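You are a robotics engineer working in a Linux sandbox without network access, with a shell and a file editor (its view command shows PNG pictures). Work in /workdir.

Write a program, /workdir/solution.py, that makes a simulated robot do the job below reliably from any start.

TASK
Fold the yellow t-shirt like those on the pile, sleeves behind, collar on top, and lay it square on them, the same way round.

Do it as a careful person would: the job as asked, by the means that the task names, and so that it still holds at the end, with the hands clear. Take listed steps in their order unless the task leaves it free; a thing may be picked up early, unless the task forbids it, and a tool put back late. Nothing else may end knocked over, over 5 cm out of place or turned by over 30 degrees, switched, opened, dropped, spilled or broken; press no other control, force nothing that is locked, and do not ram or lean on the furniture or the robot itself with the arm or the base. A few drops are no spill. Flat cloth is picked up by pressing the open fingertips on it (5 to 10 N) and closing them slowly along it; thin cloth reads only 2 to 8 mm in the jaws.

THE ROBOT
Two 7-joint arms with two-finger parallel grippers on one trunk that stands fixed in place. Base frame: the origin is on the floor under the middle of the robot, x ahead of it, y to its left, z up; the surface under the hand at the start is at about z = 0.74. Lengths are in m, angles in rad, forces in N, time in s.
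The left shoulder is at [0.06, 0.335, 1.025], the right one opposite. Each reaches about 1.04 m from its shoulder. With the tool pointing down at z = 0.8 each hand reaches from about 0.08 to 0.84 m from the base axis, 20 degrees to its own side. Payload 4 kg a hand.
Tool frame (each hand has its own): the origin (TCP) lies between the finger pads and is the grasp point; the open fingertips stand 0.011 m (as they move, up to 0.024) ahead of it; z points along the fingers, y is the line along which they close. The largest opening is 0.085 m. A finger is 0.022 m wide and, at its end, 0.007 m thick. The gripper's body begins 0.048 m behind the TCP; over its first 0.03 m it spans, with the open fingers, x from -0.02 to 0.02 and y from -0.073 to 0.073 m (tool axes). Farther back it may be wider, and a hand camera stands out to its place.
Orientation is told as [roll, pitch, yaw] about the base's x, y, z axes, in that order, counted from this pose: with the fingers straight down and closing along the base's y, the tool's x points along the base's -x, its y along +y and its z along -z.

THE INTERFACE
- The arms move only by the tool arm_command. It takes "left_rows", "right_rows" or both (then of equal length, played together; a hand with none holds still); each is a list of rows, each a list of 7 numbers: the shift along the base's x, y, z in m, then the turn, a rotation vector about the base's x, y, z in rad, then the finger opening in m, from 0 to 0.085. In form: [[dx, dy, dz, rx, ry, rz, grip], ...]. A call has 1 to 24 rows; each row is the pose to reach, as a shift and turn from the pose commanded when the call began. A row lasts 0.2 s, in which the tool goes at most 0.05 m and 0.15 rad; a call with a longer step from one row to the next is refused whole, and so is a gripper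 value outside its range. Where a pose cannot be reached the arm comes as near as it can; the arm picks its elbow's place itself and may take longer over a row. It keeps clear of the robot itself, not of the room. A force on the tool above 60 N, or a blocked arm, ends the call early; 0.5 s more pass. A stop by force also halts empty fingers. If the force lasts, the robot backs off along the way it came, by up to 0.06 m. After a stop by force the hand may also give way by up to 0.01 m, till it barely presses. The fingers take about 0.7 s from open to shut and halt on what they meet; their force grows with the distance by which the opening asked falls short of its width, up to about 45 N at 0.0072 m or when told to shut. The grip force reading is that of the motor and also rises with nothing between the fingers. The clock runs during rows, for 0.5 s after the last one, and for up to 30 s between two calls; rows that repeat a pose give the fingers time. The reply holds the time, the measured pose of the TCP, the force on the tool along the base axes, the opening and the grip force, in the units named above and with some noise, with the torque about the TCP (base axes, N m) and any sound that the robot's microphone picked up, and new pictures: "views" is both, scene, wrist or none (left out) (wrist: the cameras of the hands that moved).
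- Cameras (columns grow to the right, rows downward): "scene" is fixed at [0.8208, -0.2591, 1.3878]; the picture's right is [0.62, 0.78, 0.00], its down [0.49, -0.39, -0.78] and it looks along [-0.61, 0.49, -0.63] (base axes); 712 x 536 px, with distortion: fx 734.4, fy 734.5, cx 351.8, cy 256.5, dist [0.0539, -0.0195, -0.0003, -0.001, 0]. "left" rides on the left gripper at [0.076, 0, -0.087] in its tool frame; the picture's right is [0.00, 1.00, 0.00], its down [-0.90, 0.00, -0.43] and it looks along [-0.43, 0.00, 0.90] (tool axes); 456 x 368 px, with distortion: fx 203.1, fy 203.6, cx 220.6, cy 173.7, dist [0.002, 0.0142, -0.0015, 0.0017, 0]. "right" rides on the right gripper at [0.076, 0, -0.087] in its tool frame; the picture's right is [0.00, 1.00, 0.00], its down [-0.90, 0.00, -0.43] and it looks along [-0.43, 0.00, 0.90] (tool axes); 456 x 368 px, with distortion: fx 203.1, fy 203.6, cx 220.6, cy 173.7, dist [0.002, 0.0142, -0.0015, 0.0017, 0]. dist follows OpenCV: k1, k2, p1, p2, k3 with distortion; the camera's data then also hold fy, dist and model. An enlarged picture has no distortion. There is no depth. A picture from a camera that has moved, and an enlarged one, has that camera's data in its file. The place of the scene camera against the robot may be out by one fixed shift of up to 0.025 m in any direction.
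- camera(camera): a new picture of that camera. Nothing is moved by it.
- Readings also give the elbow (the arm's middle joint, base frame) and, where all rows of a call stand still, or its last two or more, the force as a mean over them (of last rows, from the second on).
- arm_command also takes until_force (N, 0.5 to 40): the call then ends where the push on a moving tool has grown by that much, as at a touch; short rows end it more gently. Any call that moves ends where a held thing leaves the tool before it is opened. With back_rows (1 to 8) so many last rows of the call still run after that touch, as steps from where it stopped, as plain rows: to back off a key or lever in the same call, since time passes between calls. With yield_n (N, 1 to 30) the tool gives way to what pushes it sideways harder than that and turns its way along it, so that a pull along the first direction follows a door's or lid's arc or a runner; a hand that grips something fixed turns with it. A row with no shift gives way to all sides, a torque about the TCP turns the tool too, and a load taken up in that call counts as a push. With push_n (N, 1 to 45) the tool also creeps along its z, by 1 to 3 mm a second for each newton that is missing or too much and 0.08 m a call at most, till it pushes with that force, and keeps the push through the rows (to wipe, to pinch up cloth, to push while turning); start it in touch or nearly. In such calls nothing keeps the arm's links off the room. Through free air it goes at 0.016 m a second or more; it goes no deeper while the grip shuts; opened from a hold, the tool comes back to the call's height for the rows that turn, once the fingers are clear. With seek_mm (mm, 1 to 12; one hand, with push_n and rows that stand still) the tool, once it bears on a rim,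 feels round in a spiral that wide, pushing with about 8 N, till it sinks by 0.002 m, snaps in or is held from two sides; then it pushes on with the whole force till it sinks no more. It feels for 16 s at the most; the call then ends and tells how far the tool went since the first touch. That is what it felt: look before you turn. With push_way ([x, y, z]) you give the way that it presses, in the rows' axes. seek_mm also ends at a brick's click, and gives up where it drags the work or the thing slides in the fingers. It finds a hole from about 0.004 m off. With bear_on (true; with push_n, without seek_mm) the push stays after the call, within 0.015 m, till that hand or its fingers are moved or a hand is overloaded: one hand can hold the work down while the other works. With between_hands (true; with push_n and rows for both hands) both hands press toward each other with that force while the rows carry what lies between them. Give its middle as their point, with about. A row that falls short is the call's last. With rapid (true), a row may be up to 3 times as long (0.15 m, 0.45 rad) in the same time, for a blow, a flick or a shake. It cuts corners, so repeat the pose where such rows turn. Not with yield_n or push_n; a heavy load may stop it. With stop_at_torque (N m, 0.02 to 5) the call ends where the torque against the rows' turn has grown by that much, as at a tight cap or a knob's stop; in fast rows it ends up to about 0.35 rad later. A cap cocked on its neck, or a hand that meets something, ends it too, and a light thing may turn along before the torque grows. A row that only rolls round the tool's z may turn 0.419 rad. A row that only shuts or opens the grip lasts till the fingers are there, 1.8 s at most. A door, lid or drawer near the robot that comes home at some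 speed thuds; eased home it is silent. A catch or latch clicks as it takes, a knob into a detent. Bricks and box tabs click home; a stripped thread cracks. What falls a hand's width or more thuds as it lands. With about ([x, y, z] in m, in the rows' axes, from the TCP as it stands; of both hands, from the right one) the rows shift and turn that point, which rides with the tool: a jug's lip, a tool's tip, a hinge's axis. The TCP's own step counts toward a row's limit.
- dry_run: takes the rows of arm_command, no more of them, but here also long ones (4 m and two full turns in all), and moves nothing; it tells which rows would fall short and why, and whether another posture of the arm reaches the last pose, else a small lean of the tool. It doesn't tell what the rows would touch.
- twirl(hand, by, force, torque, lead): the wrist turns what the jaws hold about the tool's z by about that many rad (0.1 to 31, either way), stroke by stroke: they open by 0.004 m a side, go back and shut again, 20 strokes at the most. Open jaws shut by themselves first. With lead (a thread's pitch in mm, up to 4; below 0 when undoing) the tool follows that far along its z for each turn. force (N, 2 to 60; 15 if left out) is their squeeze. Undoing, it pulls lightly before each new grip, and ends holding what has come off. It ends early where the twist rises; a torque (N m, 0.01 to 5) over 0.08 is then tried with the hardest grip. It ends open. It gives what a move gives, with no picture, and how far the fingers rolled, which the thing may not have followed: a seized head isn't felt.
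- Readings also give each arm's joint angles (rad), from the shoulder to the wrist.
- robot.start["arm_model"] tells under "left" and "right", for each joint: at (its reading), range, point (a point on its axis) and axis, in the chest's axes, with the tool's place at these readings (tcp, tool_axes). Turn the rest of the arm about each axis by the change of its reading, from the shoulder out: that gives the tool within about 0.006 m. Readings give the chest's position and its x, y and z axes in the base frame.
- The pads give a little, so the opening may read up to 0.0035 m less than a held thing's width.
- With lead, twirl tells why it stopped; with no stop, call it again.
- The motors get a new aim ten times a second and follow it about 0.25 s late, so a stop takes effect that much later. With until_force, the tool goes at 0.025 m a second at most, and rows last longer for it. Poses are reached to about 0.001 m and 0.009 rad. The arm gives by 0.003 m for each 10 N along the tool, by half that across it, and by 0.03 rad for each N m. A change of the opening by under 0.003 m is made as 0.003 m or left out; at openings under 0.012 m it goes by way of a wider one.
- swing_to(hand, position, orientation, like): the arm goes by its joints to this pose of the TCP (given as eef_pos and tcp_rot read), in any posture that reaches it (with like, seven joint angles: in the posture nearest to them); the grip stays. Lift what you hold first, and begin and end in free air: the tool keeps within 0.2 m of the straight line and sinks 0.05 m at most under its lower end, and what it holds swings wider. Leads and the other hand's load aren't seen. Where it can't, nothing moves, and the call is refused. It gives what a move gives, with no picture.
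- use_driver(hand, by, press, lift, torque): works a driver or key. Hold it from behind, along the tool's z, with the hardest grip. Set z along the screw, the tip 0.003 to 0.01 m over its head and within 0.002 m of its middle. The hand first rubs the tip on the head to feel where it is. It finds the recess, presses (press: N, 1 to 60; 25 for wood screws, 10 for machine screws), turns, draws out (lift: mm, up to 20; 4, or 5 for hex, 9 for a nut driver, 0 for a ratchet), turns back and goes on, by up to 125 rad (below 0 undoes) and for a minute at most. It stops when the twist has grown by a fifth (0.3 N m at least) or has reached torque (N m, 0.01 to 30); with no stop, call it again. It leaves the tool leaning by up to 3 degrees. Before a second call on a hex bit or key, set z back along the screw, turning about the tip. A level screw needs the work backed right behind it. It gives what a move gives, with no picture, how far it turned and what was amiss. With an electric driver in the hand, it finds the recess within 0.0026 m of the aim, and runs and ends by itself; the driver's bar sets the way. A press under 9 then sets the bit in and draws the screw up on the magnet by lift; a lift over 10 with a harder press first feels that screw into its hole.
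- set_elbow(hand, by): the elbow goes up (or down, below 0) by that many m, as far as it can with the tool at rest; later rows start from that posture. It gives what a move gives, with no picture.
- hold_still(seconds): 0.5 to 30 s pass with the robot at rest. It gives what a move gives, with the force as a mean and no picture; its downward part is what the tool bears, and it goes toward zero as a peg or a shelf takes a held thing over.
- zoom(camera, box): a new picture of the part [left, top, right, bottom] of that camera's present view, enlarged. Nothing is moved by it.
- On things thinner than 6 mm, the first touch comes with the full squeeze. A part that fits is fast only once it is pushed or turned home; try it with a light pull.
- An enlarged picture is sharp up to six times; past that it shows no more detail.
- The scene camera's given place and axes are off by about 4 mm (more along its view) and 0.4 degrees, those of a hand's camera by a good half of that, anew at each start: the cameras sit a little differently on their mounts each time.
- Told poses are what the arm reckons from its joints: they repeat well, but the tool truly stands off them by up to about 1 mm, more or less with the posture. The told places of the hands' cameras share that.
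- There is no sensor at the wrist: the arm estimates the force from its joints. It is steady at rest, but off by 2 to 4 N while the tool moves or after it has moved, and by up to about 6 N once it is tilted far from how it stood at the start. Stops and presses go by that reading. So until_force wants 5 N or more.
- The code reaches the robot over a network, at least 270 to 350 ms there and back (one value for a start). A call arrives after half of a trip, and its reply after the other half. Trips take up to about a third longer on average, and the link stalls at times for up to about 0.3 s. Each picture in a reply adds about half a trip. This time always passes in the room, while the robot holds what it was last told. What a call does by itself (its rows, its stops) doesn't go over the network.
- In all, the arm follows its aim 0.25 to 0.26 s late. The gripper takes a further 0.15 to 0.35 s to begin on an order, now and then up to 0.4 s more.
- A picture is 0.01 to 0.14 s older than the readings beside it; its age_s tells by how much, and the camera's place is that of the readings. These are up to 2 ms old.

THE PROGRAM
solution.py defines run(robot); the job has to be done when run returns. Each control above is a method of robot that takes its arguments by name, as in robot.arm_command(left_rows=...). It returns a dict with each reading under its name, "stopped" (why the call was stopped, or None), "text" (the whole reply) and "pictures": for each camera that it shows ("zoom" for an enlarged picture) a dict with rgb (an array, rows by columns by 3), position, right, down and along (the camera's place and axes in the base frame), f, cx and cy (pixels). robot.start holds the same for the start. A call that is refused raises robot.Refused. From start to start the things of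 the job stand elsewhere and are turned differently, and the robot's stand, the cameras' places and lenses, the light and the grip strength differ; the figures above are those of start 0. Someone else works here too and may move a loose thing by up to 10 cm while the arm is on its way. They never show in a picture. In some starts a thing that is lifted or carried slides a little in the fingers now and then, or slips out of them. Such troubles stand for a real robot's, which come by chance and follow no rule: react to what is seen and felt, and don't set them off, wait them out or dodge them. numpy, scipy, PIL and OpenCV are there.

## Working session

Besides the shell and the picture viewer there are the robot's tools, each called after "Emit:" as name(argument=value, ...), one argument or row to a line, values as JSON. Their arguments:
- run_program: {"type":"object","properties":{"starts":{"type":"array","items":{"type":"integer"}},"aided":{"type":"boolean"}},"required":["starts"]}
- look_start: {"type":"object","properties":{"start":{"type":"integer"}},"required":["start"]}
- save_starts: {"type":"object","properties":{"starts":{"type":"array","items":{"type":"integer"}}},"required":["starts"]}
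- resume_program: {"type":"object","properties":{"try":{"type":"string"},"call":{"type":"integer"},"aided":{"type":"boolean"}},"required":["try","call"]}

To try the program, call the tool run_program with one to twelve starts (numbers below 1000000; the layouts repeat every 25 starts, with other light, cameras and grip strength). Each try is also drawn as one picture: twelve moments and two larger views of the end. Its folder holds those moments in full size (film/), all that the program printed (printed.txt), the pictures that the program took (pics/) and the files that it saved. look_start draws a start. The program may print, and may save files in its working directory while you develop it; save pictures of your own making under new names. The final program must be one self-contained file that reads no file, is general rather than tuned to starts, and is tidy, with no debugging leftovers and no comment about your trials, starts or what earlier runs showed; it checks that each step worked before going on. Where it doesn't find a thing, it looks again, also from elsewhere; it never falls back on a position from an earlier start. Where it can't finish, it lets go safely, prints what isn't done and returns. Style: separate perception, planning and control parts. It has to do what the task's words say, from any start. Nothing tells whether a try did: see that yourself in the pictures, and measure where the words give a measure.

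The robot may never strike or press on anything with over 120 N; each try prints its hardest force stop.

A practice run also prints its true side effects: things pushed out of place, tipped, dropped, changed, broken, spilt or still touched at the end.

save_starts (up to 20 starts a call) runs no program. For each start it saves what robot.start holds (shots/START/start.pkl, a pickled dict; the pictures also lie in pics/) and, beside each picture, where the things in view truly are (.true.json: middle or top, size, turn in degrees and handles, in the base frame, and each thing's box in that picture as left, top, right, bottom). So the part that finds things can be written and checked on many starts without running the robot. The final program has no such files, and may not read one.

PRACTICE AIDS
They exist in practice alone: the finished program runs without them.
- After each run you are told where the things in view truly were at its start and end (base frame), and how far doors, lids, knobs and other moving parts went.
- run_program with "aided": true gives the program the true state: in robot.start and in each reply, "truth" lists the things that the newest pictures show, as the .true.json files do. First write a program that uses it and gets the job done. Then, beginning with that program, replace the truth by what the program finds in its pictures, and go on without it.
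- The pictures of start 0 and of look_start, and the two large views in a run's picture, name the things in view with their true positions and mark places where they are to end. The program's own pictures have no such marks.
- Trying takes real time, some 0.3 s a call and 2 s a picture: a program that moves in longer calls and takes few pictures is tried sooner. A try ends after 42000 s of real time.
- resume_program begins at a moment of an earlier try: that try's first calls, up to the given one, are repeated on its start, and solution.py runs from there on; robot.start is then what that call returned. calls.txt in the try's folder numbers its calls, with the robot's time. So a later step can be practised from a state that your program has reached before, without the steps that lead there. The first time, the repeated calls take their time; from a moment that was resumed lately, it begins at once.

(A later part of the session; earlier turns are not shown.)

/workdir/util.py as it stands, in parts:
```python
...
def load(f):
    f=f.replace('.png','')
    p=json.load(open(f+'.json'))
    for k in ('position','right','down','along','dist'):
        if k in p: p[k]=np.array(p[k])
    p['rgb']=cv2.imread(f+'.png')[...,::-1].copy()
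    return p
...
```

View /workdir/runs/025_start800/film.png

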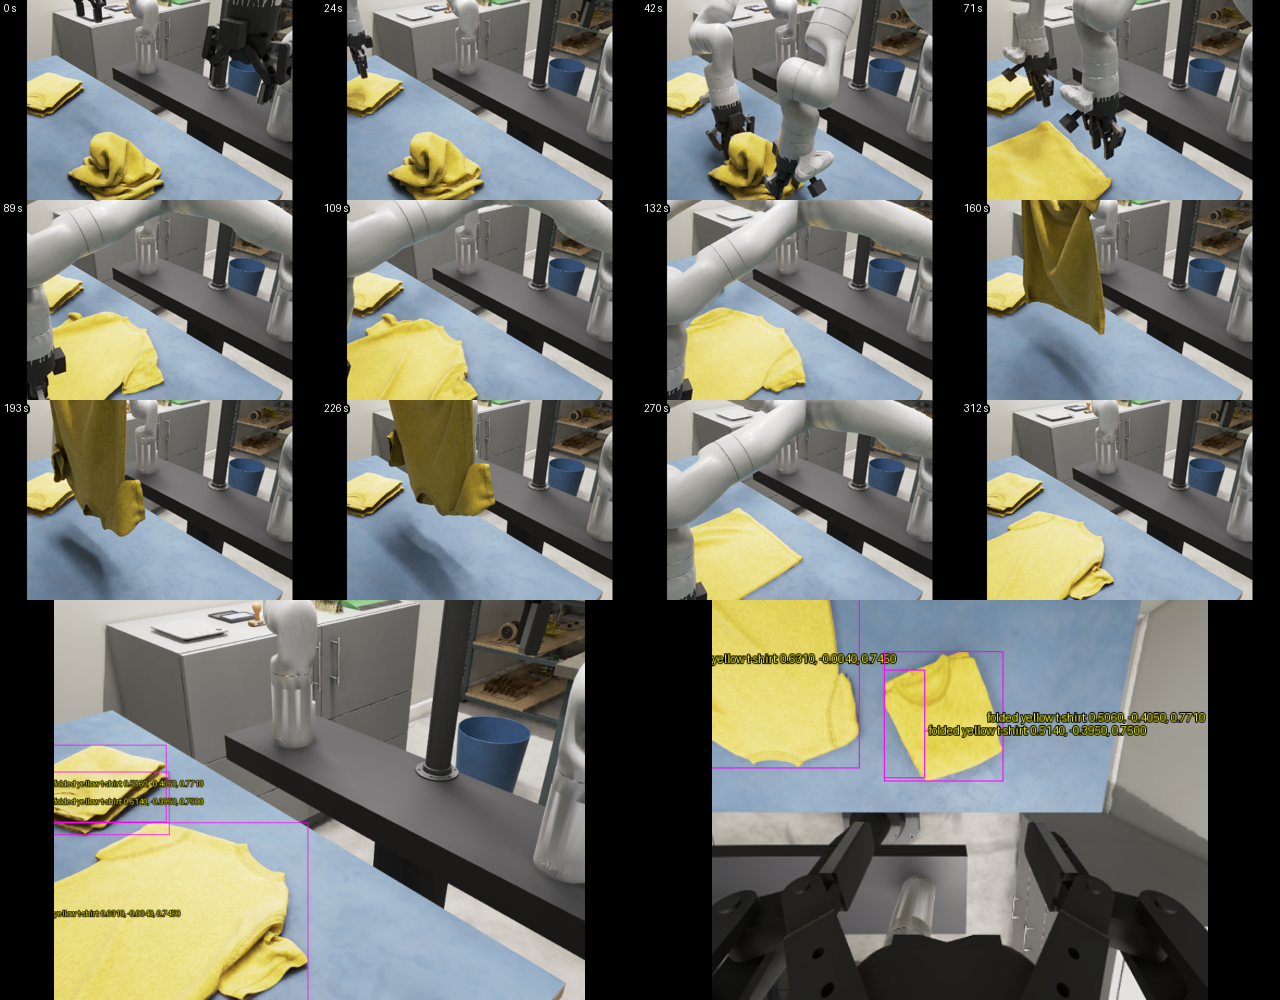

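```bash
cd /workdir; for d in runs/025_start800 runs/025_start806 runs/025_start810; do echo == $d; grep -E "^## (stage|shirt|collar|taut)|^   T" $d/log.txt | uniq | cut -c1-200 | sed -n 8,40p; done; grep -l "test" runs/02*/printed.txt; grep -c "Attempt" runs/0{19,21,23,24}*/printed.txt | grep -v ":0"
```

```text
== runs/025_start800
## taut 0.199 1.3
## stage opened
   T [[0.507, 0.203, 0.758], [0.492, -0.131, 0.751], [0.789, -0.207, 0.741], [0.801, 0.192, 0.755]] n[0.652, 0.027, 0.742] open0.61 top0.789
## shirt 0.014 134.765 0.436 0.251 0.108 False
## stage hover
   T [[0.507, 0.203, 0.758], [0.492, -0.131, 0.751], [0.789, -0.207, 0.741], [0.801, 0.192, 0.755]] n[0.652, 0.027, 0.742] open0.61 top0.789
## taut 0.15 0.451
## stage hang
   T [[0.483, 0.156, 1.265], [0.488, -0.167, 1.254], [0.496, -0.168, 0.92], [0.49, 0.181, 0.923]] n[0.514, -0.023, 0.837] open0.16 top1.28
## stage spread
   T [[0.829, 0.179, 0.771], [0.794, -0.151, 0.755], [0.521, -0.206, 0.755], [0.522, 0.236, 0.742]] n[0.43, 0.014, 0.742] open0.82 top0.772
## shirt 0.014 -0.512 0.433 0.349 0.149 False
## stage hover
   T [[0.829, 0.179, 0.771], [0.794, -0.151, 0.755], [0.521, -0.206, 0.755], [0.522, 0.236, 0.742]] n[0.43, 0.014, 0.742] open0.82 top0.772
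## taut 0.141 0.696
## stage hang
   T [[0.475, 0.157, 1.274], [0.471, -0.154, 1.295], [0.515, -0.173, 0.949], [0.499, 0.203, 0.933]] n[0.474, -0.03, 0.858] open0.14 top1.295
## stage spread
   T [[0.787, 0.169, 0.76], [0.772, -0.159, 0.763], [0.501, -0.162, 0.741], [0.482, 0.219, 0.741]] n[0.389, -0.033, 0.742] open0.85 top0.768
## shirt 0.021 5.114 0.436 0.343 0.152 False
## stage hover
   T [[0.787, 0.169, 0.76], [0.772, -0.159, 0.763], [0.501, -0.162, 0.741], [0.482, 0.219, 0.741]] n[0.389, -0.033, 0.742] open0.85 top0.768
## taut 0.212 2.497
## stage opened
   T [[0.446, 0.185, 0.742], [0.41, -0.153, 0.743], [0.767, -0.16, 0.757], [0.792, 0.206, 0.747]] n[0.714, -0.053, 0.746] open0.75 top0.776
## shirt 0.013 149.124 0.454 0.308 0.133 False
## stage hover
   T [[0.446, 0.185, 0.742], [0.41, -0.153, 0.743], [0.767, -0.16, 0.757], [0.792, 0.206, 0.747]] n[0.714, -0.053, 0.746] open0.75 top0.776
## taut 0.148 0.647
## stage hang
   T [[0.487, 0.151, 1.259], [0.485, -0.163, 1.258], [0.545, -0.151, 0.91], [0.5, 0.166, 0.913]] n[0.51, -0.014, 0.832] open0.15 top1.284
## stage spread
   T [[0.807, 0.163, 0.748], [0.795, -0.168, 0.746], [0.498, -0.152, 0.741], [0.499, 0.192, 0.743]] n[0.41, -0.011, 0.743] open0.8 top0.776
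== runs/025_start806
## taut 0.206 3.15
## stage opened
   T [[0.614, 0.199, 0.755], [0.601, -0.137, 0.747], [0.893, -0.208, 0.746], [0.903, 0.199, 0.751]] n[0.764, 0.025, 0.742] open0.59 top0.786
## shirt 0.022 135.956 0.43 0.271 0.108 False
## stage hover
   T [[0.614, 0.199, 0.755], [0.601, -0.137, 0.747], [0.893, -0.208, 0.746], [0.903, 0.199, 0.751]] n[0.764, 0.025, 0.742] open0.59 top0.786
## taut 0.151 3.051
## stage hang
   T [[0.48, 0.156, 1.268], [0.49, -0.165, 1.254], [0.499, -0.171, 0.936], [0.473, 0.162, 0.948]] n[0.522, -0.018, 0.845] open0.15 top1.287
## stage spread
   T [[0.858, 0.165, 0.751], [0.861, -0.172, 0.744], [0.575, -0.21, 0.748], [0.599, 0.218, 0.744]] n[0.488, -0.023, 0.744] open0.79 top0.773
## shirt 0.023 2.406 0.434 0.33 0.146 False
## stage hover
   T [[0.858, 0.165, 0.751], [0.861, -0.172, 0.744], [0.575, -0.21, 0.748], [0.599, 0.218, 0.744]] n[0.488, -0.023, 0.744] open0.79 top0.773
## taut 0.258 4.15
## stage opened
   T [[0.542, 0.182, 0.742], [0.542, -0.166, 0.752], [0.884, -0.25, 0.754], [0.89, 0.244, 0.75]] n[0.792, 0.003, 0.746] open0.74 top0.772
## shirt 0.012 -144.928 0.475 0.27 0.134 False
## stage hover
   T [[0.542, 0.182, 0.742], [0.542, -0.166, 0.752], [0.884, -0.25, 0.754], [0.89, 0.244, 0.75]] n[0.792, 0.003, 0.746] open0.74 top0.772
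## taut 0.154 3.902
## stage hang
   T [[0.482, 0.16, 1.256], [0.492, -0.165, 1.252], [0.501, -0.183, 0.924], [0.497, 0.18, 0.931]] n[0.517, -0.005, 0.832] open0.15 top1.284
## stage spread
   T [[0.854, 0.155, 0.751], [0.861, -0.161, 0.746], [0.558, -0.204, 0.749], [0.577, 0.213, 0.744]] n[0.477, -0.009, 0.742] open0.81 top0.776
## shirt 0.01 -0.64 0.431 0.338 0.147 False
## stage hover
   T [[0.854, 0.155, 0.751], [0.861, -0.161, 0.746], [0.558, -0.204, 0.749], [0.577, 0.213, 0.744]] n[0.477, -0.009, 0.742] open0.81 top0.776
## taut 0.146 3.55
## stage hang
   T [[0.481, 0.151, 1.293], [0.474, -0.162, 1.284], [0.492, -0.197, 0.931], [0.456, 0.195, 0.959]] n[0.471, 0.009, 0.852] open0.13 top1.3
## stage spread
   T [[0.833, 0.164, 0.764], [0.832, -0.161, 0.756], [0.544, -0.226, 0.749], [0.569, 0.242, 0.745]] n[0.452, -0.001, 0.742] open0.84 top0.773
== runs/025_start810
## taut 0.21 4.198
## stage opened
   T [[0.453, 0.158, 0.748], [0.459, -0.181, 0.749], [0.746, -0.253, 0.749], [0.754, 0.159, 0.757]] n[0.617, -0.018, 0.743] open0.62 top0.787
## shirt 0.025 -150.174 0.386 0.297 0.11 False
## stage hover
   T [[0.453, 0.158, 0.748], [0.459, -0.181, 0.749], [0.746, -0.253, 0.749], [0.754, 0.159, 0.757]] n[0.617, -0.018, 0.743] open0.62 top0.787
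## taut 0.149 3.899
## stage hang
   T [[0.487, 0.114, 1.266], [0.495, -0.191, 1.261], [0.49, -0.19, 0.921], [0.482, 0.134, 0.943]] n[0.51, -0.051, 0.833] open0.15 top1.286
## stage spread
   T [[0.796, 0.107, 0.747], [0.797, -0.195, 0.748], [0.512, -0.249, 0.749], [0.516, 0.176, 0.757]] n[0.403, -0.047, 0.742] open0.8 top0.776
## shirt 0.009 -0.299 0.432 0.34 0.142 False
## stage hover
   T [[0.796, 0.107, 0.747], [0.797, -0.195, 0.748], [0.512, -0.249, 0.749], [0.516, 0.176, 0.757]] n[0.403, -0.047, 0.742] open0.8 top0.776
## taut 0.148 4.149
## stage hang
   T [[0.475, 0.116, 1.279], [0.474, -0.196, 1.277], [0.447, -0.221, 0.951], [0.509, 0.146, 0.969]] n[0.47, -0.058, 0.865] open0.14 top1.297
## stage spread
   T [[0.775, 0.11, 0.757], [0.774, -0.181, 0.765], [0.529, -0.263, 0.749], [0.512, 0.149, 0.752]] n[0.389, -0.051, 0.742] open0.81 top0.782
## shirt 0.026 2.532 0.428 0.331 0.142 False
## stage hover
   T [[0.775, 0.11, 0.757], [0.774, -0.181, 0.765], [0.529, -0.263, 0.749], [0.512, 0.149, 0.752]] n[0.389, -0.051, 0.742] open0.81 top0.782
## taut 0.236 3.249
## stage opened
   T [[0.445, 0.145, 0.745], [0.465, -0.181, 0.744], [0.748, -0.271, 0.748], [0.722, 0.184, 0.775]] n[0.649, -0.018, 0.749] open0.66 top0.785
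## shirt 0.031 149.404 0.392 0.343 0.117 False
## stage hover
   T [[0.445, 0.145, 0.745], [0.465, -0.181, 0.744], [0.748, -0.271, 0.748], [0.722, 0.184, 0.775]] n[0.649, -0.018, 0.749] open0.66 top0.785
## taut 0.144 3.95
## stage hang
   T [[0.498, 0.106, 1.263], [0.499, -0.183, 1.253], [0.499, -0.187, 0.923], [0.521, 0.137, 0.959]] n[0.524, -0.033, 0.835] open0.16 top1.292
## stage spread
   T [[0.81, 0.108, 0.75], [0.807, -0.184, 0.747], [0.492, -0.244, 0.752], [0.541, 0.13, 0.747]] n[0.409, -0.037, 0.742] open0.77 top0.776
runs/019_start402/printed.txt:1
runs/019_start417/printed.txt:1
runs/019_start421/printed.txt:1
runs/019_start423/printed.txt:2
runs/019_start424/printed.txt:1
runs/021_start500/printed.txt:1
```

```bash
cd /workdir; python - <<'E'
import glob,re
for d in sorted(glob.glob('runs/0[12][0-9]_start???')):
    if int(d[5:8])<17: continue
    try: t=open(d+'/log.txt').read()
    except: continue
    out=[];st='';op=''
    for l in t.split('\n'):
        if l.startswith('## stage'): st=l.split()[2]
        m=re.search(r'open([\d.]+)',l)
        if l.startswith('   T') and m: op=m[1]
        if l.startswith('## shirt'):
            p=l.split()[2:]
            out.append(f"{st[:2]}({op}"+(f" f{p[0][2:]} h{float(p[1]):.0f} L{p[2][2:]} {p[5][0]})" if len(p)>5 else ')'))
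        if l.startswith('## stage heap'): out.append('H')
        if l.startswith('## flanks'): out.append('|')
    clock=re.findall(r'\[(\d+)s ([\d.]+)\]',t)[-1]
    print(d[5:8],d[-3:],' '.join(out)[:250],clock)
E
```

```text
017 300 H op(0.6) sp(0.91) | | ('6583', '308.9')
017 303 H op(0.61) sp(0.91) | | ('6148', '347.9')
017 304 H op(0.62) sp(0.91) sp(0.81) sp(0.81) sp(0.91) H op(0.45) sp(0.79) sp(0.79) sp(0.78) ('9745', '416.9')
017 305 H op(0.61) sp(0.92) | | H H H H H H H H ('5030', '418.7')
017 306 H op(0.61) sp(0.92) | | ('6641', '336.5')
017 313 H op(0.6) sp(0.88) | | ('6445', '375.4')
017 314 H op(0.62) sp(0.9) | | ('6522', '359.3')
017 316 H op(0.6) sp(0.89) | | ('6526', '356.7')
017 317 H op(0.59) sp(0.78) sp(0.77) sp(0.75) sp(0.72) H H ('9070', '414.0')
017 321 H H op(0.75) sp(0.91) | | ('7476', '395.0')
017 323 H op(0.65) sp(0.9) | | ('6230', '267.2')
017 324 H op(0.63) sp(0.91) | | ('5386', '255.5')
019 400 H op(0.62 f016 h30 L386 F) sp(0.91 f016 h1 L487 T) | | ('6245', '293.7')
019 402 H op(0.61 f014 h46 L443 F) sp(0.89 f018 h-1 L488 T) op(0.76 f009 h-13 L376 F) op(0.76 f008 h-13 L372 F) sp(0.71 f029 h-7 L383 F) op(0.75 f008 h-38 L493 F) sp(0.91 f009 h-2 L485 T) op(0.85 f013 h-7 L4 F) H H ('8502', '353.3')
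019 404 H op(0.62 f017 h44 L45 F) sp(0.93 f012 h2 L487 T) | | ('7607', '326.2')
019 405 H op(0.6 f016 h48 L439 F) sp(0.92 f014 h-2 L488 T) | | ('10802', '404.6')
019 408 H op(0.55 f02 h35 L385 F) sp(0.92 f02 h-1 L488 T) | | ('5959', '279.9')
019 410 H op(0.61 f015 h44 L446 F) sp(0.89 f016 h0 L472 T) | | ('6647', '330.2')
019 413 H op(0.61 f021 h46 L439 F) sp(0.9 f014 h-0 L484 T) | | ('6678', '349.6')
019 414 H op(0.59 f016 h42 L429 F) sp(0.9 f017 h1 L482 T) | | ('7424', '320.0')
019 417 H H op(0.54 f031 h41 L43 F) sp(0.76 f044 h-1 L487 F) op(0.67 f024 h-170 L42 F) sp(0.55 f028 h3 L318 F) H H op(0.57 f025 h-59 L433 F) sp(0.87 f024 h1 L487 T) ('8927', '310.4')
019 421 H op(0.62 f017 h39 L432 F) sp(0.89 f011 h2 L483 F) sp(0.87 f032 h-1 L486 T) | | H H ('8527', '362.5')
019 423 H op(0.62 f014 h43 L445 F) sp(0.9 f014 h-0 L486 T) | | H H op(0.31) ('7284', '336.3')
019 424 H op(0.62 f017 h43 L451 F) sp(0.9 f01 h1 L49 T) | | H H H H ('8813', '377.1')
021 500 H op(0.62 f014 h43 L447 F) sp(0.92 f011 h1 L482 T) | | ('5587', '254.2')
021 503 H op(0.6 f017 h42 L424 F) sp(0.92 f011 h1 L485 T) | | ('5580', '274.3')
021 504 H op(0.61 f013 h43 L438 F) sp(0.96 f011 h1 L485 T) | | ('6240', '302.3')
021 505 H op(0.6 f016 h-21 L354 F) sp(0.95 f009 h-3 L488 T) | | ('5654', '252.7')
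021 506 H op(0.61 f016 h41 L437 F) sp(0.95 f009 h1 L489 T) | | ('6228', '293.4')
021 508 H op(0.61 f018 h49 L452 F) sp(0.92 f011 h-1 L484 T) | | ('5964', '263.4')
021 510 H op(0.61 f016 h41 L434 F) sp(0.92 f019 h0 L484 T) | | ('6032', '283.6')
021 514 H op(0.61 f02 h44 L44 F) sp(0.92 f014 h0 L487 T) | | ('6173', '291.0')
021 517 H op(0.62 f017 h41 L441 F) sp(0.91 f014 h2 L478 T) | | ('5852', '264.2')
021 521 H op(0.6 f018 h41 L437 F) sp(0.92 f015 h1 L486 T) | | ('6173', '267.9')
021 523 H op(0.62 f018 h42 L448 F) sp(0.93 f021 h1 L483 T) | | ('6254', '265.4')
021 524 H op(0.61 f014 h39 L435 F) sp(0.94 f012 h1 L487 T) | | ('5999', '279.7')
023 600 H op(0.62 f013 h39 L438 F) sp(0.93 f016 h1 L485 T) | | ('4500', '230.4')
023 603 H op(0.61 f016 h44 L436 F) sp(0.91 f024 h-1 L484 T) | | ('5303', '293.4')
023 604 H op(0.62 f016 h40 L437 F) sp(0.92 f015 h-2 L485 T) | | ('5652', '299.1')
023 605 H op(0.6 f016 h-22 L353 F) sp(0.92 f017 h-3 L483 T) | | ('5159', '246.2')
023 606 H op(0.62 f015 h44 L45 F) sp(0.92 f011 h-0 L488 T) | | ('4957', '267.6')
023 608 H op(0.61 f016 h45 L442 F) sp(0.92 f015 h-1 L485 T) | | ('4909', '241.8')
023 610 H op(0.61 f017 h41 L44 F) sp(0.94 f012 h-1 L488 T) | | ('5572', '279.9')
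023 614 H op(0.6 f015 h46 L437 F) sp(0.92 f013 h-0 L488 T) | | ('5185', '280.5')
023 617 H op(0.61 f016 h41 L431 F) sp(0.91 f019 h1 L482 T) | | ('4727', '245.9')
023 621 H op(0.59 f015 h39 L412 F) sp(0.91 f016 h-0 L486 T) | | ('4712', '256.1')
023 623 H op(0.62 f014 h41 L445 F) sp(0.92 f019 h1 L483 T) | | ('4838', '246.9')
023 624 H op(0.61 f017 h41 L44 F) sp(0.91 f014 h1 L484 T) | | ('4931', '260.1')
024 700 H op(0.61 f013 h40 L438 F) sp(0.91 f014 h-0 L486 T) fr(0.92 f009 h2 L481 T) | | ('6629', '288.5')
024 703 H op(0.62 f017 h41 L429 F) sp(0.92 f01 h-1 L48 T) fr(0.92 f006 h2 L474 T) | | ('6741', '303.3')
024 704 H op(0.62 f016 h40 L434 F) sp(0.93 f011 h-0 L488 T) fr(0.9 f006 h-0 L458 T) | | ('6924', '309.9')
024 705 H op(0.62 f011 h37 L39 F) sp(0.95 f011 h-1 L485 T) fr(0.93 f011 h-1 L485 T) | | ('6643', '280.4')
024 706 H op(0.6 f015 h43 L449 F) sp(0.92 f015 h1 L486 T) fr(0.91 f005 h1 L481 T) | | ('6386', '301.0')
024 708 H op(0.61 f018 h43 L429 F) sp(0.9 f014 h1 L484 T) fr(0.89 f009 h1 L477 T) | | ('6762', '289.3')
024 710 H op(0.6 f016 h-32 L377 F) sp(0.92 f013 h2 L486 T) fr(0.87 f003 h2 L486 F) | | ('8237', '326.2')
024 714 H op(0.61 f019 h48 L45 F) sp(0.92 f016 h1 L488 T) fr(0.93 f006 h1 L483 T) | | ('6812', '309.8')
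024 717 H op(0.61 f017 h43 L445 F) sp(0.92 f01 h1 L485 T) fr(0.87 f006 h-0 L484 T) | | ('6308', '284.0')
024 721 H op(0.62 f017 h39 L435 F) sp(0.92 f02 h1 L484 T) fr(0.91 f009 h1 L484 T) | | ('7065', '300.7')
024 723 H op(0.62 f017 h39 L429 F) sp(0.93 f016 h1 L485 T) fr(0.88 f005 h-0 L48 F) | | ('6924', '290.1')
024 724 H op(0.61 f02 h27 L35 F) sp(0.9 f011 h1 L482 T) fr(0.88 f008 h3 L476 F) | | ('7957', '336.1')
025 800 H op(0.61 f014 h135 L436 F) sp(0.82 f014 h-1 L433 F) sp(0.85 f021 h5 L436 F) op(0.75 f013 h149 L454 F) sp(0.8 f015 h-0 L434 F) sp(0.84 f01 h3 L435 F) op(0.74 f012 h151 L453 F) ('7539', '311.8')
025 803 H op(0.63 f019 h-148 L402 F) sp(0.73 f015 h-4 L431 F) sp(0.77 f014 h0 L428 F) op(0.75 f013 h149 L456 F) sp(0.79 f01 h2 L433 F) sp(0.82 f023 h-1 L431 F) op(0.75 f013 h149 L455 F) ('7931', '320.5')
025 804 H op(0.62 f016 h41 L435 F) sp(0.95 f012 h1 L486 T) | | ('6227', '283.7')
025 805 H op(0.61 f01 h-145 L392 F) sp(0.82 f008 h1 L433 F) sp(0.84 f014 h3 L427 F) op(0.72 f008 h137 L477 F) sp(0.84 f009 h1 L43 F) sp(0.75 f022 h3 L425 F) op(0.74 f009 h139 L484 F) ('7938', '313.5')
025 806 H op(0.59 f022 h136 L43 F) sp(0.79 f023 h2 L434 F) op(0.74 f012 h-145 L475 F) sp(0.81 f01 h-1 L431 F) sp(0.84 f016 h-0 L431 F) op(0.73 f01 h138 L489 F) sp(0.81 f02 h-3 L439 F) ('7719', '315.1')
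025 808 H op(0.63 f017 h-145 L414 F) sp(0.8 f017 h-2 L436 F) sp(0.81 f019 h-2 L435 F) op(0.7 f009 h-154 L449 F) sp(0.76 f008 h-2 L436 F) sp(0.8 f021 h2 L434 F) op(0.71 f016 h-152 L443 F) sp(0.79 f013 h-3 L434 F) ('8056', '331.9')
025 810 H op(0.62 f025 h-150 L386 F) sp(0.8 f009 h-0 L432 F) sp(0.81 f026 h3 L428 F) op(0.66 f031 h149 L392 F) sp(0.77 f009 h-1 L433 F) sp(0.82 f026 h-2 L428 F) op(0.74 f012 h-157 L436 F) sp(0.82 f009 h2 L433 F) ('8518', '336.0')
025 814 H op(0.61 f017 h45 L44 F) sp(0.91 f019 h-1 L483 T) | | | ('5750', '314.5')
025 817 H op(0.62 f021 h40 L432 F) sp(0.91 f012 h2 L489 T) | | ('5816', '276.2')
025 821 H op(0.62 f02 h137 L433 F) sp(0.79 f01 h2 L431 F) sp(0.8 f026 h3 L427 F) op(0.68 f022 h-160 L417 F) sp(0.77 f015 h4 L418 F) sp(0.81 f022 h6 L426 F) op(0.72 f013 h152 L448 F) sp(0.83 f004 h-1 L434 F) ('8310', '335.9')
025 823 H op(0.63 f019 h-34 L389 F) sp(0.92 f012 h2 L486 T) | ('3264', '141.5')
025 824 H op(0.6 f014 h132 L44 F) sp(0.84 f016 h-0 L431 F) sp(0.83 f021 h2 L43 F) op(0.71 f015 h146 L446 F) sp(0.83 f017 h-1 L432 F) sp(0.84 f02 h1 L437 F) op(0.71 f018 h150 L437 F) ('7943', '313.8')
```

```bash
cd /workdir; python - <<'E'
import glob,re,ast,collections
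import numpy as np
rows=[]
for d in sorted(glob.glob('runs/02[1345]_start???')):
    L=open(d+'/log.txt').read().split('\n')
    st='';prev='';F=None;G=None;nth=collections.Counter()
    for i,l in enumerate(L):
        if l.startswith('## stage') and l.split()[2] not in('hover','pile','hang'): st=l.split()[2]
        if l.startswith('## press'):
            F=ast.literal_eval(re.sub(r'np.float64\((.*?)\)',r'\1',l[9:]))
            # find what follows
            nxt=[x for x in L[i+1:i+14] if x.startswith('## ')]
            if nxt and nxt[0].startswith('## press'): continue
            o={}
            for x in L[i+1:i+12]:
                m=re.match(r'   ([lr]) \[(.*?)\] \[(.*?)\] F\[(.*?)\] o(\S+)',x)
                if m and float(m[5])<0.012 and m[1] not in o: o[m[1]]=float(m[5])
            for h,f in F.items():
                if h[0] in o: rows.append((d[5:8]+':'+d[-3:],st,h,f,o[h[0]]*1000))
by=collections.defaultdict(list)
for r in rows: by[r[1],r[2]].append(r)
for k,v in by.items():
    f=np.array([r[3] for r in v]); o=np.array([r[4] for r in v])
    print(k,len(v),'F',np.percentile(f,[5,50,95]).round(1),'o',np.percentile(o,[5,50,95]).round(1),'EMPTY',[(r[0],r[3],round(r[4],1)) for r in v if r[4]<1.5])
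E
```

```text
('heap', 'left') 48 F [ 5.2  9.  11.3] o [6.2 7.7 8.8] EMPTY []
('heap', 'right') 48 F [3.  4.9 6.9] o [3.3 4.8 5.9] EMPTY []
('opened', 'left') 64 F [3.  5.  7.8] o [3.2 3.6 5.2] EMPTY []
('opened', 'right') 64 F [3.  5.5 9.9] o [3.5 4.1 5.3] EMPTY []
('spread', 'left') 75 F [3.  5.  7.9] o [2.5 4.  6.4] EMPTY []
('spread', 'right') 75 F [3.  5.3 8.6] o [2.  3.6 6.5] EMPTY []
('side', 'right') 37 F [2.7 4.7 6.5] o [2.4 4.  4.8] EMPTY []
('side', 'left') 42 F [ 3.   6.8 10. ] o [0.1 3.1 4.8] EMPTY [('023:604', 8.0, 0.0), ('023:605', 2.8, 0.0), ('024:704', 8.0, 0.0)]
('strip2', 'left') 42 F [4.2 6.6 8.7] o [0.1 2.7 4.8] EMPTY [('021:504', 4.5, 0.0), ('023:604', 7.0, 0.0), ('024:710', 7.3, 0.0)]
('strip2', 'right') 39 F [4.5 6.7 9.5] o [2.4 3.6 6.4] EMPTY []
('folded', 'left') 32 F [4.9 6.6 8.7] o [3.3 5.  8.6] EMPTY []
('folded', 'right') 32 F [ 5.2  6.8 11. ] o [3.1 4.6 7.1] EMPTY []
('freed', 'left') 13 F [2.9 4.9 6.7] o [1.2 3.5 4.6] EMPTY [('024:710', 4.6, 0.0)]
('freed', 'right') 12 F [ 4.9  7.2 12.8] o [1.6 3.6 5.1] EMPTY []
('strip', 'right') 1 F [3.5 3.5 3.5] o [2. 2. 2.] EMPTY []
```

```bash
cd /workdir; python - <<'E'
import glob,re,ast,pickle
import numpy as np
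for d in sorted(glob.glob('runs/02[1345]_start???')):
    t=open(d+'/log.txt').read()
    if '## stage folded' not in t: continue
    tt=t[t.rindex('## stage folded'):]
    m=re.search(r'## packet (\S+) (\S+) (\S+) (\S+) (\S+) (\[.*?\])',tt)
    if not m: continue
    L,W,fill,over,cl=map(float,m.groups()[:5]); c=ast.literal_eval(m[6])
    calls=pickle.load(open(d+'/calls.pkl','rb'))
    sh=lambda c:([t for t in c[2].get('truth') or [] if t['name']=='yellow t-shirt'] or [None])[0]
    js=[i for i,c in enumerate(calls) if c[4]=='folded' and c[0]=='camera']
    T=sh(calls[js[-1]])
    js2=[i for i,c in enumerate(calls) if c[4]=='strip2' and c[0]=='camera']
    S=sh(calls[js2[-1]])
    hem=np.mean(T['own_corners'][:2],0)[0]; hem0=np.mean(S['own_corners'][:2],0)[0]
    near=np.sort(np.array(T['corners'])[:,0])[:2].mean()
    laid=re.findall(r'## laid (.*)\n## packet (.*)',tt)
    print(d[5:8],d[-3:],f"L{L:.3f} W{W:.3f} fill{fill:.2f} ov{over:.3f} cl{cl:.1f} edge-collar {1000*(L/2-c[0]):3.0f} neck-hem {1000*(T['neck'][0]-hem):3.0f} hemmove {1000*(hem-hem0):3.0f} hem-fold {1000*(hem-near):3.0f} top {1000*(T['top_z']-.74):2.0f} |",' '.join(laid[0]) if laid else '')
E
```

```text
021 500 L0.226 W0.192 fill0.94 ov0.006 cl2.5 edge-collar  57 neck-hem  -2 hemmove  -6 hem-fold 229 top 46 | 
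021 503 L0.228 W0.203 fill0.92 ov0.007 cl2.1 edge-collar  47 neck-hem  10 hemmove  -4 hem-fold 209 top 45 | [0.001, -0.006] -3.0 0.028 0.226 0.23 0.805 0.013 2.388 [0.059, 0.022]
021 504 L0.220 W0.198 fill0.90 ov0.014 cl1.4 edge-collar  49 neck-hem  21 hemmove  -9 hem-fold 197 top 52 | [-0.009, 0.059] 11.0 0.142 0.244 0.332 0.67 0.035 2.387 [0.075, -0.054]
021 505 L0.227 W0.223 fill0.87 ov0.010 cl1.7 edge-collar  60 neck-hem   4 hemmove   7 hem-fold 216 top 44 | [-0.006, 0.007] 0.0 0.053 0.243 0.267 0.815 0.015 1.865 [0.07, -0.01]
021 506 L0.221 W0.198 fill0.90 ov0.011 cl0.8 edge-collar  50 neck-hem -23 hemmove  13 hem-fold 206 top 42 | [-0.009, 0.014] -4.0 0.031 0.236 0.224 0.817 0.012 1.761 [0.066, -0.021]
021 508 L0.232 W0.202 fill0.93 ov0.008 cl1.5 edge-collar  46 neck-hem   9 hemmove -10 hem-fold 211 top 42 | [0.007, 0.003] -2.0 0.022 0.234 0.206 0.92 0.007 1.722 [0.065, 0.0]
021 510 L0.224 W0.208 fill0.93 ov0.012 cl1.8 edge-collar  46 neck-hem  -1 hemmove   3 hem-fold 217 top 41 | [-0.007, 0.003] -2.0 0.012 0.228 0.22 0.912 0.008 1.969 [0.063, 0.007]
021 514 L0.227 W0.200 fill0.94 ov0.007 cl1.9 edge-collar  56 neck-hem -13 hemmove  -2 hem-fold 215 top 38 | [0.007, 0.001] -1.0 0.024 0.234 0.207 0.894 0.015 1.716 [0.071, -0.003]
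021 517 L0.227 W0.203 fill0.91 ov0.007 cl2.5 edge-collar  70 neck-hem   3 hemmove  -2 hem-fold 223 top 37 | [0.003, 0.005] -4.0 0.023 0.226 0.22 0.862 0.011 1.91 [0.058, -0.009]
021 521 L0.227 W0.201 fill0.92 ov0.008 cl2.0 edge-collar  48 neck-hem  -7 hemmove  -1 hem-fold 218 top 36 | [0.001, 0.01] 2.0 0.016 0.222 0.212 0.888 0.008 1.994 [0.059, -0.013]
021 523 L0.228 W0.200 fill0.93 ov0.007 cl1.8 edge-collar  47 neck-hem   3 hemmove  -1 hem-fold 215 top 42 | [0.006, -0.003] 4.0 0.02 0.233 0.206 0.884 0.013 1.435 [0.067, 0.005]
021 524 L0.241 W0.199 fill0.89 ov0.012 cl2.2 edge-collar  62 neck-hem  24 hemmove  -5 hem-fold 204 top 50 | [-0.001, 0.04] 8.0 0.108 0.24 0.293 0.696 0.032 0.94 [0.073, -0.055]
023 603 L0.229 W0.219 fill0.91 ov0.013 cl2.0 edge-collar  48 neck-hem  -5 hemmove   5 hem-fold 225 top 42 | [-0.003, 0.001] -2.0 0.014 0.23 0.226 0.912 0.006 1.585 [0.064, -0.018]
023 604 L0.217 W0.232 fill0.84 ov0.015 cl1.3 edge-collar  48 neck-hem -17 hemmove  18 hem-fold 186 top 59 | [-0.008, 0.001] 5.0 0.026 0.244 0.225 0.816 0.016 1.866 [0.061, -0.001]
023 605 L0.228 W0.236 fill0.92 ov0.007 cl2.5 edge-collar  66 neck-hem   4 hemmove  28 hem-fold 214 top 46 | [0.001, 0.003] -1.0 0.025 0.233 0.241 0.869 0.012 1.761 [0.065, -0.013]
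023 610 L0.232 W0.211 fill0.92 ov0.012 cl2.3 edge-collar  66 neck-hem  11 hemmove   3 hem-fold 217 top 38 | [0.007, 0.004] -2.0 0.02 0.234 0.217 0.931 0.006 1.378 [0.069, -0.013]
023 614 L0.236 W0.245 fill0.90 ov0.007 cl2.5 edge-collar  70 neck-hem  12 hemmove  -4 hem-fold 207 top 41 | [-0.003, -0.005] 2.0 0.029 0.221 0.246 0.876 0.008 1.334 [0.064, -0.01]
024 700 L0.226 W0.192 fill0.93 ov0.006 cl2.4 edge-collar  63 neck-hem  -7 hemmove  -6 hem-fold 221 top 42 | [-0.004, -0.006] 3.0 0.014 0.231 0.208 0.894 0.011 1.752 [0.064, -0.026]
024 703 L0.230 W0.209 fill0.95 ov0.003 cl1.7 edge-collar  67 neck-hem -13 hemmove  22 hem-fold 223 top 38 | [-0.002, 0.002] 3.0 0.015 0.228 0.221 0.892 0.009 2.005 [0.06, -0.005]
024 704 L0.212 W0.245 fill0.86 ov0.012 cl0.7 edge-collar  49 neck-hem -25 hemmove  21 hem-fold 191 top 55 | [-0.033, 0.017] -28.0 0.087 0.308 0.238 0.72 0.021 1.888 [0.085, 0.04]
024 705 L0.225 W0.202 fill0.89 ov0.010 cl2.4 edge-collar  64 neck-hem   1 hemmove   5 hem-fold 211 top 43 | [-0.007, 0.002] -6.0 0.018 0.234 0.209 0.869 0.012 2.052 [0.065, 0.004]
024 706 L0.227 W0.211 fill0.92 ov0.008 cl2.3 edge-collar  74 neck-hem  -2 hemmove  21 hem-fold 214 top 48 | [-0.004, 0.011] -3.0 0.028 0.234 0.226 0.882 0.01 1.793 [0.062, 0.002]
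024 708 L0.233 W0.212 fill0.90 ov0.009 cl2.1 edge-collar  50 neck-hem  12 hemmove  -6 hem-fold 214 top 40 | [0.002, 0.001] -3.0 0.018 0.234 0.218 0.883 0.009 1.961 [0.058, -0.005]
024 710 L0.222 W0.212 fill0.91 ov0.008 cl2.2 edge-collar  61 neck-hem   8 hemmove -12 hem-fold 210 top 46 | [0.003, -0.012] 3.0 0.034 0.237 0.224 0.854 0.012 2.141 [0.072, -0.002]
024 714 L0.231 W0.202 fill0.95 ov0.004 cl2.5 edge-collar  50 neck-hem  -2 hemmove  -2 hem-fold 224 top 38 | [0.006, -0.008] 0.0 0.017 0.229 0.21 0.906 0.01 1.85 [0.066, -0.006]
024 717 L0.235 W0.212 fill0.94 ov0.004 cl1.9 edge-collar  57 neck-hem  -0 hemmove   1 hem-fold 224 top 37 | [0.007, -0.012] 4.0 0.031 0.232 0.221 0.908 0.009 1.662 [0.06, -0.006]
024 721 L0.230 W0.203 fill0.92 ov0.008 cl1.6 edge-collar  59 neck-hem   4 hemmove  -1 hem-fold 220 top 34 | [-0.002, 0.007] -3.0 0.022 0.229 0.208 0.852 0.011 1.955 [0.063, -0.004]
024 723 L0.228 W0.196 fill0.89 ov0.010 cl2.2 edge-collar  68 neck-hem  -7 hemmove   1 hem-fold 216 top 49 | [0.001, -0.007] 0.0 0.014 0.232 0.214 0.885 0.009 1.747 [0.066, -0.003]
024 724 L0.227 W0.234 fill0.81 ov0.020 cl1.6 edge-collar  55 neck-hem   5 hemmove  10 hem-fold 205 top 42 | [0.003, 0.003] -2.0 0.017 0.237 0.222 0.872 0.01 2.656 [0.07, 0.007]
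025 804 L0.234 W0.204 fill0.86 ov0.015 cl2.2 edge-collar  57 neck-hem   4 hemmove  -2 hem-fold 214 top 39 | [0.0, -0.005] 4.0 0.022 0.225 0.213 0.859 0.019 2.224 [0.061, -0.005]
025 814 L0.222 W0.218 fill0.89 ov0.007 cl1.3 edge-collar  58 neck-hem -18 hemmove  15 hem-fold 218 top 47 | [-0.003, 0.065] -3.0 0.149 0.23 0.321 0.732 0.025 0.169 [0.049, -0.026]
025 817 L0.231 W0.209 fill0.91 ov0.013 cl1.2 edge-collar  57 neck-hem   7 hemmove  -5 hem-fold 220 top 41 | [-0.03, 0.031] -6.0 0.08 0.299 0.259 0.687 0.021 0.296 [0.096, -0.045]
```

```bash
cd /workdir; python - <<'E'
import pickle,collections
for d in ('025_start817','024_start703'):
    calls=pickle.load(open(f'runs/{d}/calls.pkl','rb'))
    pr=0;pc=0;out=[];ls=None
    for c in calls:
        ck=c[2].get('clock',pc)
        if c[4]!=ls: out.append([c[4],0,0,0]); ls=c[4]
        out[-1][1]+=c[3]-pr; out[-1][2]+=ck-pc; out[-1][3]+=1; pr=c[3]; pc=ck
    print(d,' '.join(f"{o[0]}:{o[2]:.0f}s/{o[1]:.0f}r/{o[3]}" for o in out))
calls=pickle.load(open('runs/025_start817/calls.pkl','rb'))
pr=0;pc=0
for c in calls[40:75]:
    ck=c[2].get('clock',pc); n=max([len(v) for k,v in c[1].items() if k.endswith('rows')] or [0])
    print(c[4],c[0],n,round(ck-pc,1),round(c[3]-pr)); pr=c[3]; pc=ck
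E
```

```text
025_start817 survey:16s/45r/4 pile:13s/33r/6 heap:4s/18r/5 hover:27s/1229r/10 opened:2s/16r/5 hover:23s/635r/8 hang:10s/397r/4 spread:9s/30r/8 hover:29s/757r/12 side:9s/26r/6 hover:29s/588r/11 strip:24s/250r/12 strip2:10s/40r/7 hover:21s/542r/7 folded:4s/24r/7 pile:6s/11r/3 hover:15s/322r/7 lifted:19s/834r/6 laid:7s/24r/5
024_start703 survey:17s/46r/4 pile:14s/38r/6 heap:4s/18r/5 hover:31s/1488r/9 opened:3s/23r/5 hover:30s/899r/10 spread:4s/23r/7 hover:18s/375r/6 hang:7s/251r/3 freed:8s/25r/6 hover:28s/676r/12 side:8s/20r/6 hover:26s/544r/10 strip:23s/226r/12 strip2:4s/20r/5 hover:22s/689r/7 folded:4s/28r/7 pile:22s/71r/9 hover:26s/1264r/9 laid:5s/22r/3
hang arm_command 3 92.4 2305
hang arm_command 8 2.5 69
spread arm_command 11 3.4 8
spread camera 0 0.0 2
spread camera 0 0.0 2
spread zoom 0 0.0 3
spread zoom 0 0.0 2
spread zoom 0 0.0 3
spread zoom 0 0.0 2
spread arm_command 7 5.4 7
hover arm_command 11 3.2 10
hover arm_command 7 2.2 6
hover camera 0 0.0 2
hover camera 0 0.0 2
hover arm_command 5 2.9 28
hover arm_command 1 1.0 44
hover arm_command 1 5.9 239
hover arm_command 6 2.0 95
hover arm_command 2 1.4 89
hover arm_command 13 4.0 149
hover arm_command 12 3.5 81
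hover arm_command 7 2.9 12
side arm_command 11 3.8 9
side camera 0 0.0 3
side camera 0 0.0 2
side zoom 0 0.0 2
side zoom 0 0.0 2
side arm_command 7 5.3 8
hover arm_command 11 3.2 8
hover arm_command 8 3.1 8
hover camera 0 0.0 1
hover camera 0 0.0 2
hover arm_command 5 2.9 23
hover arm_command 1 5.8 195
hover arm_command 6 2.8 105
```

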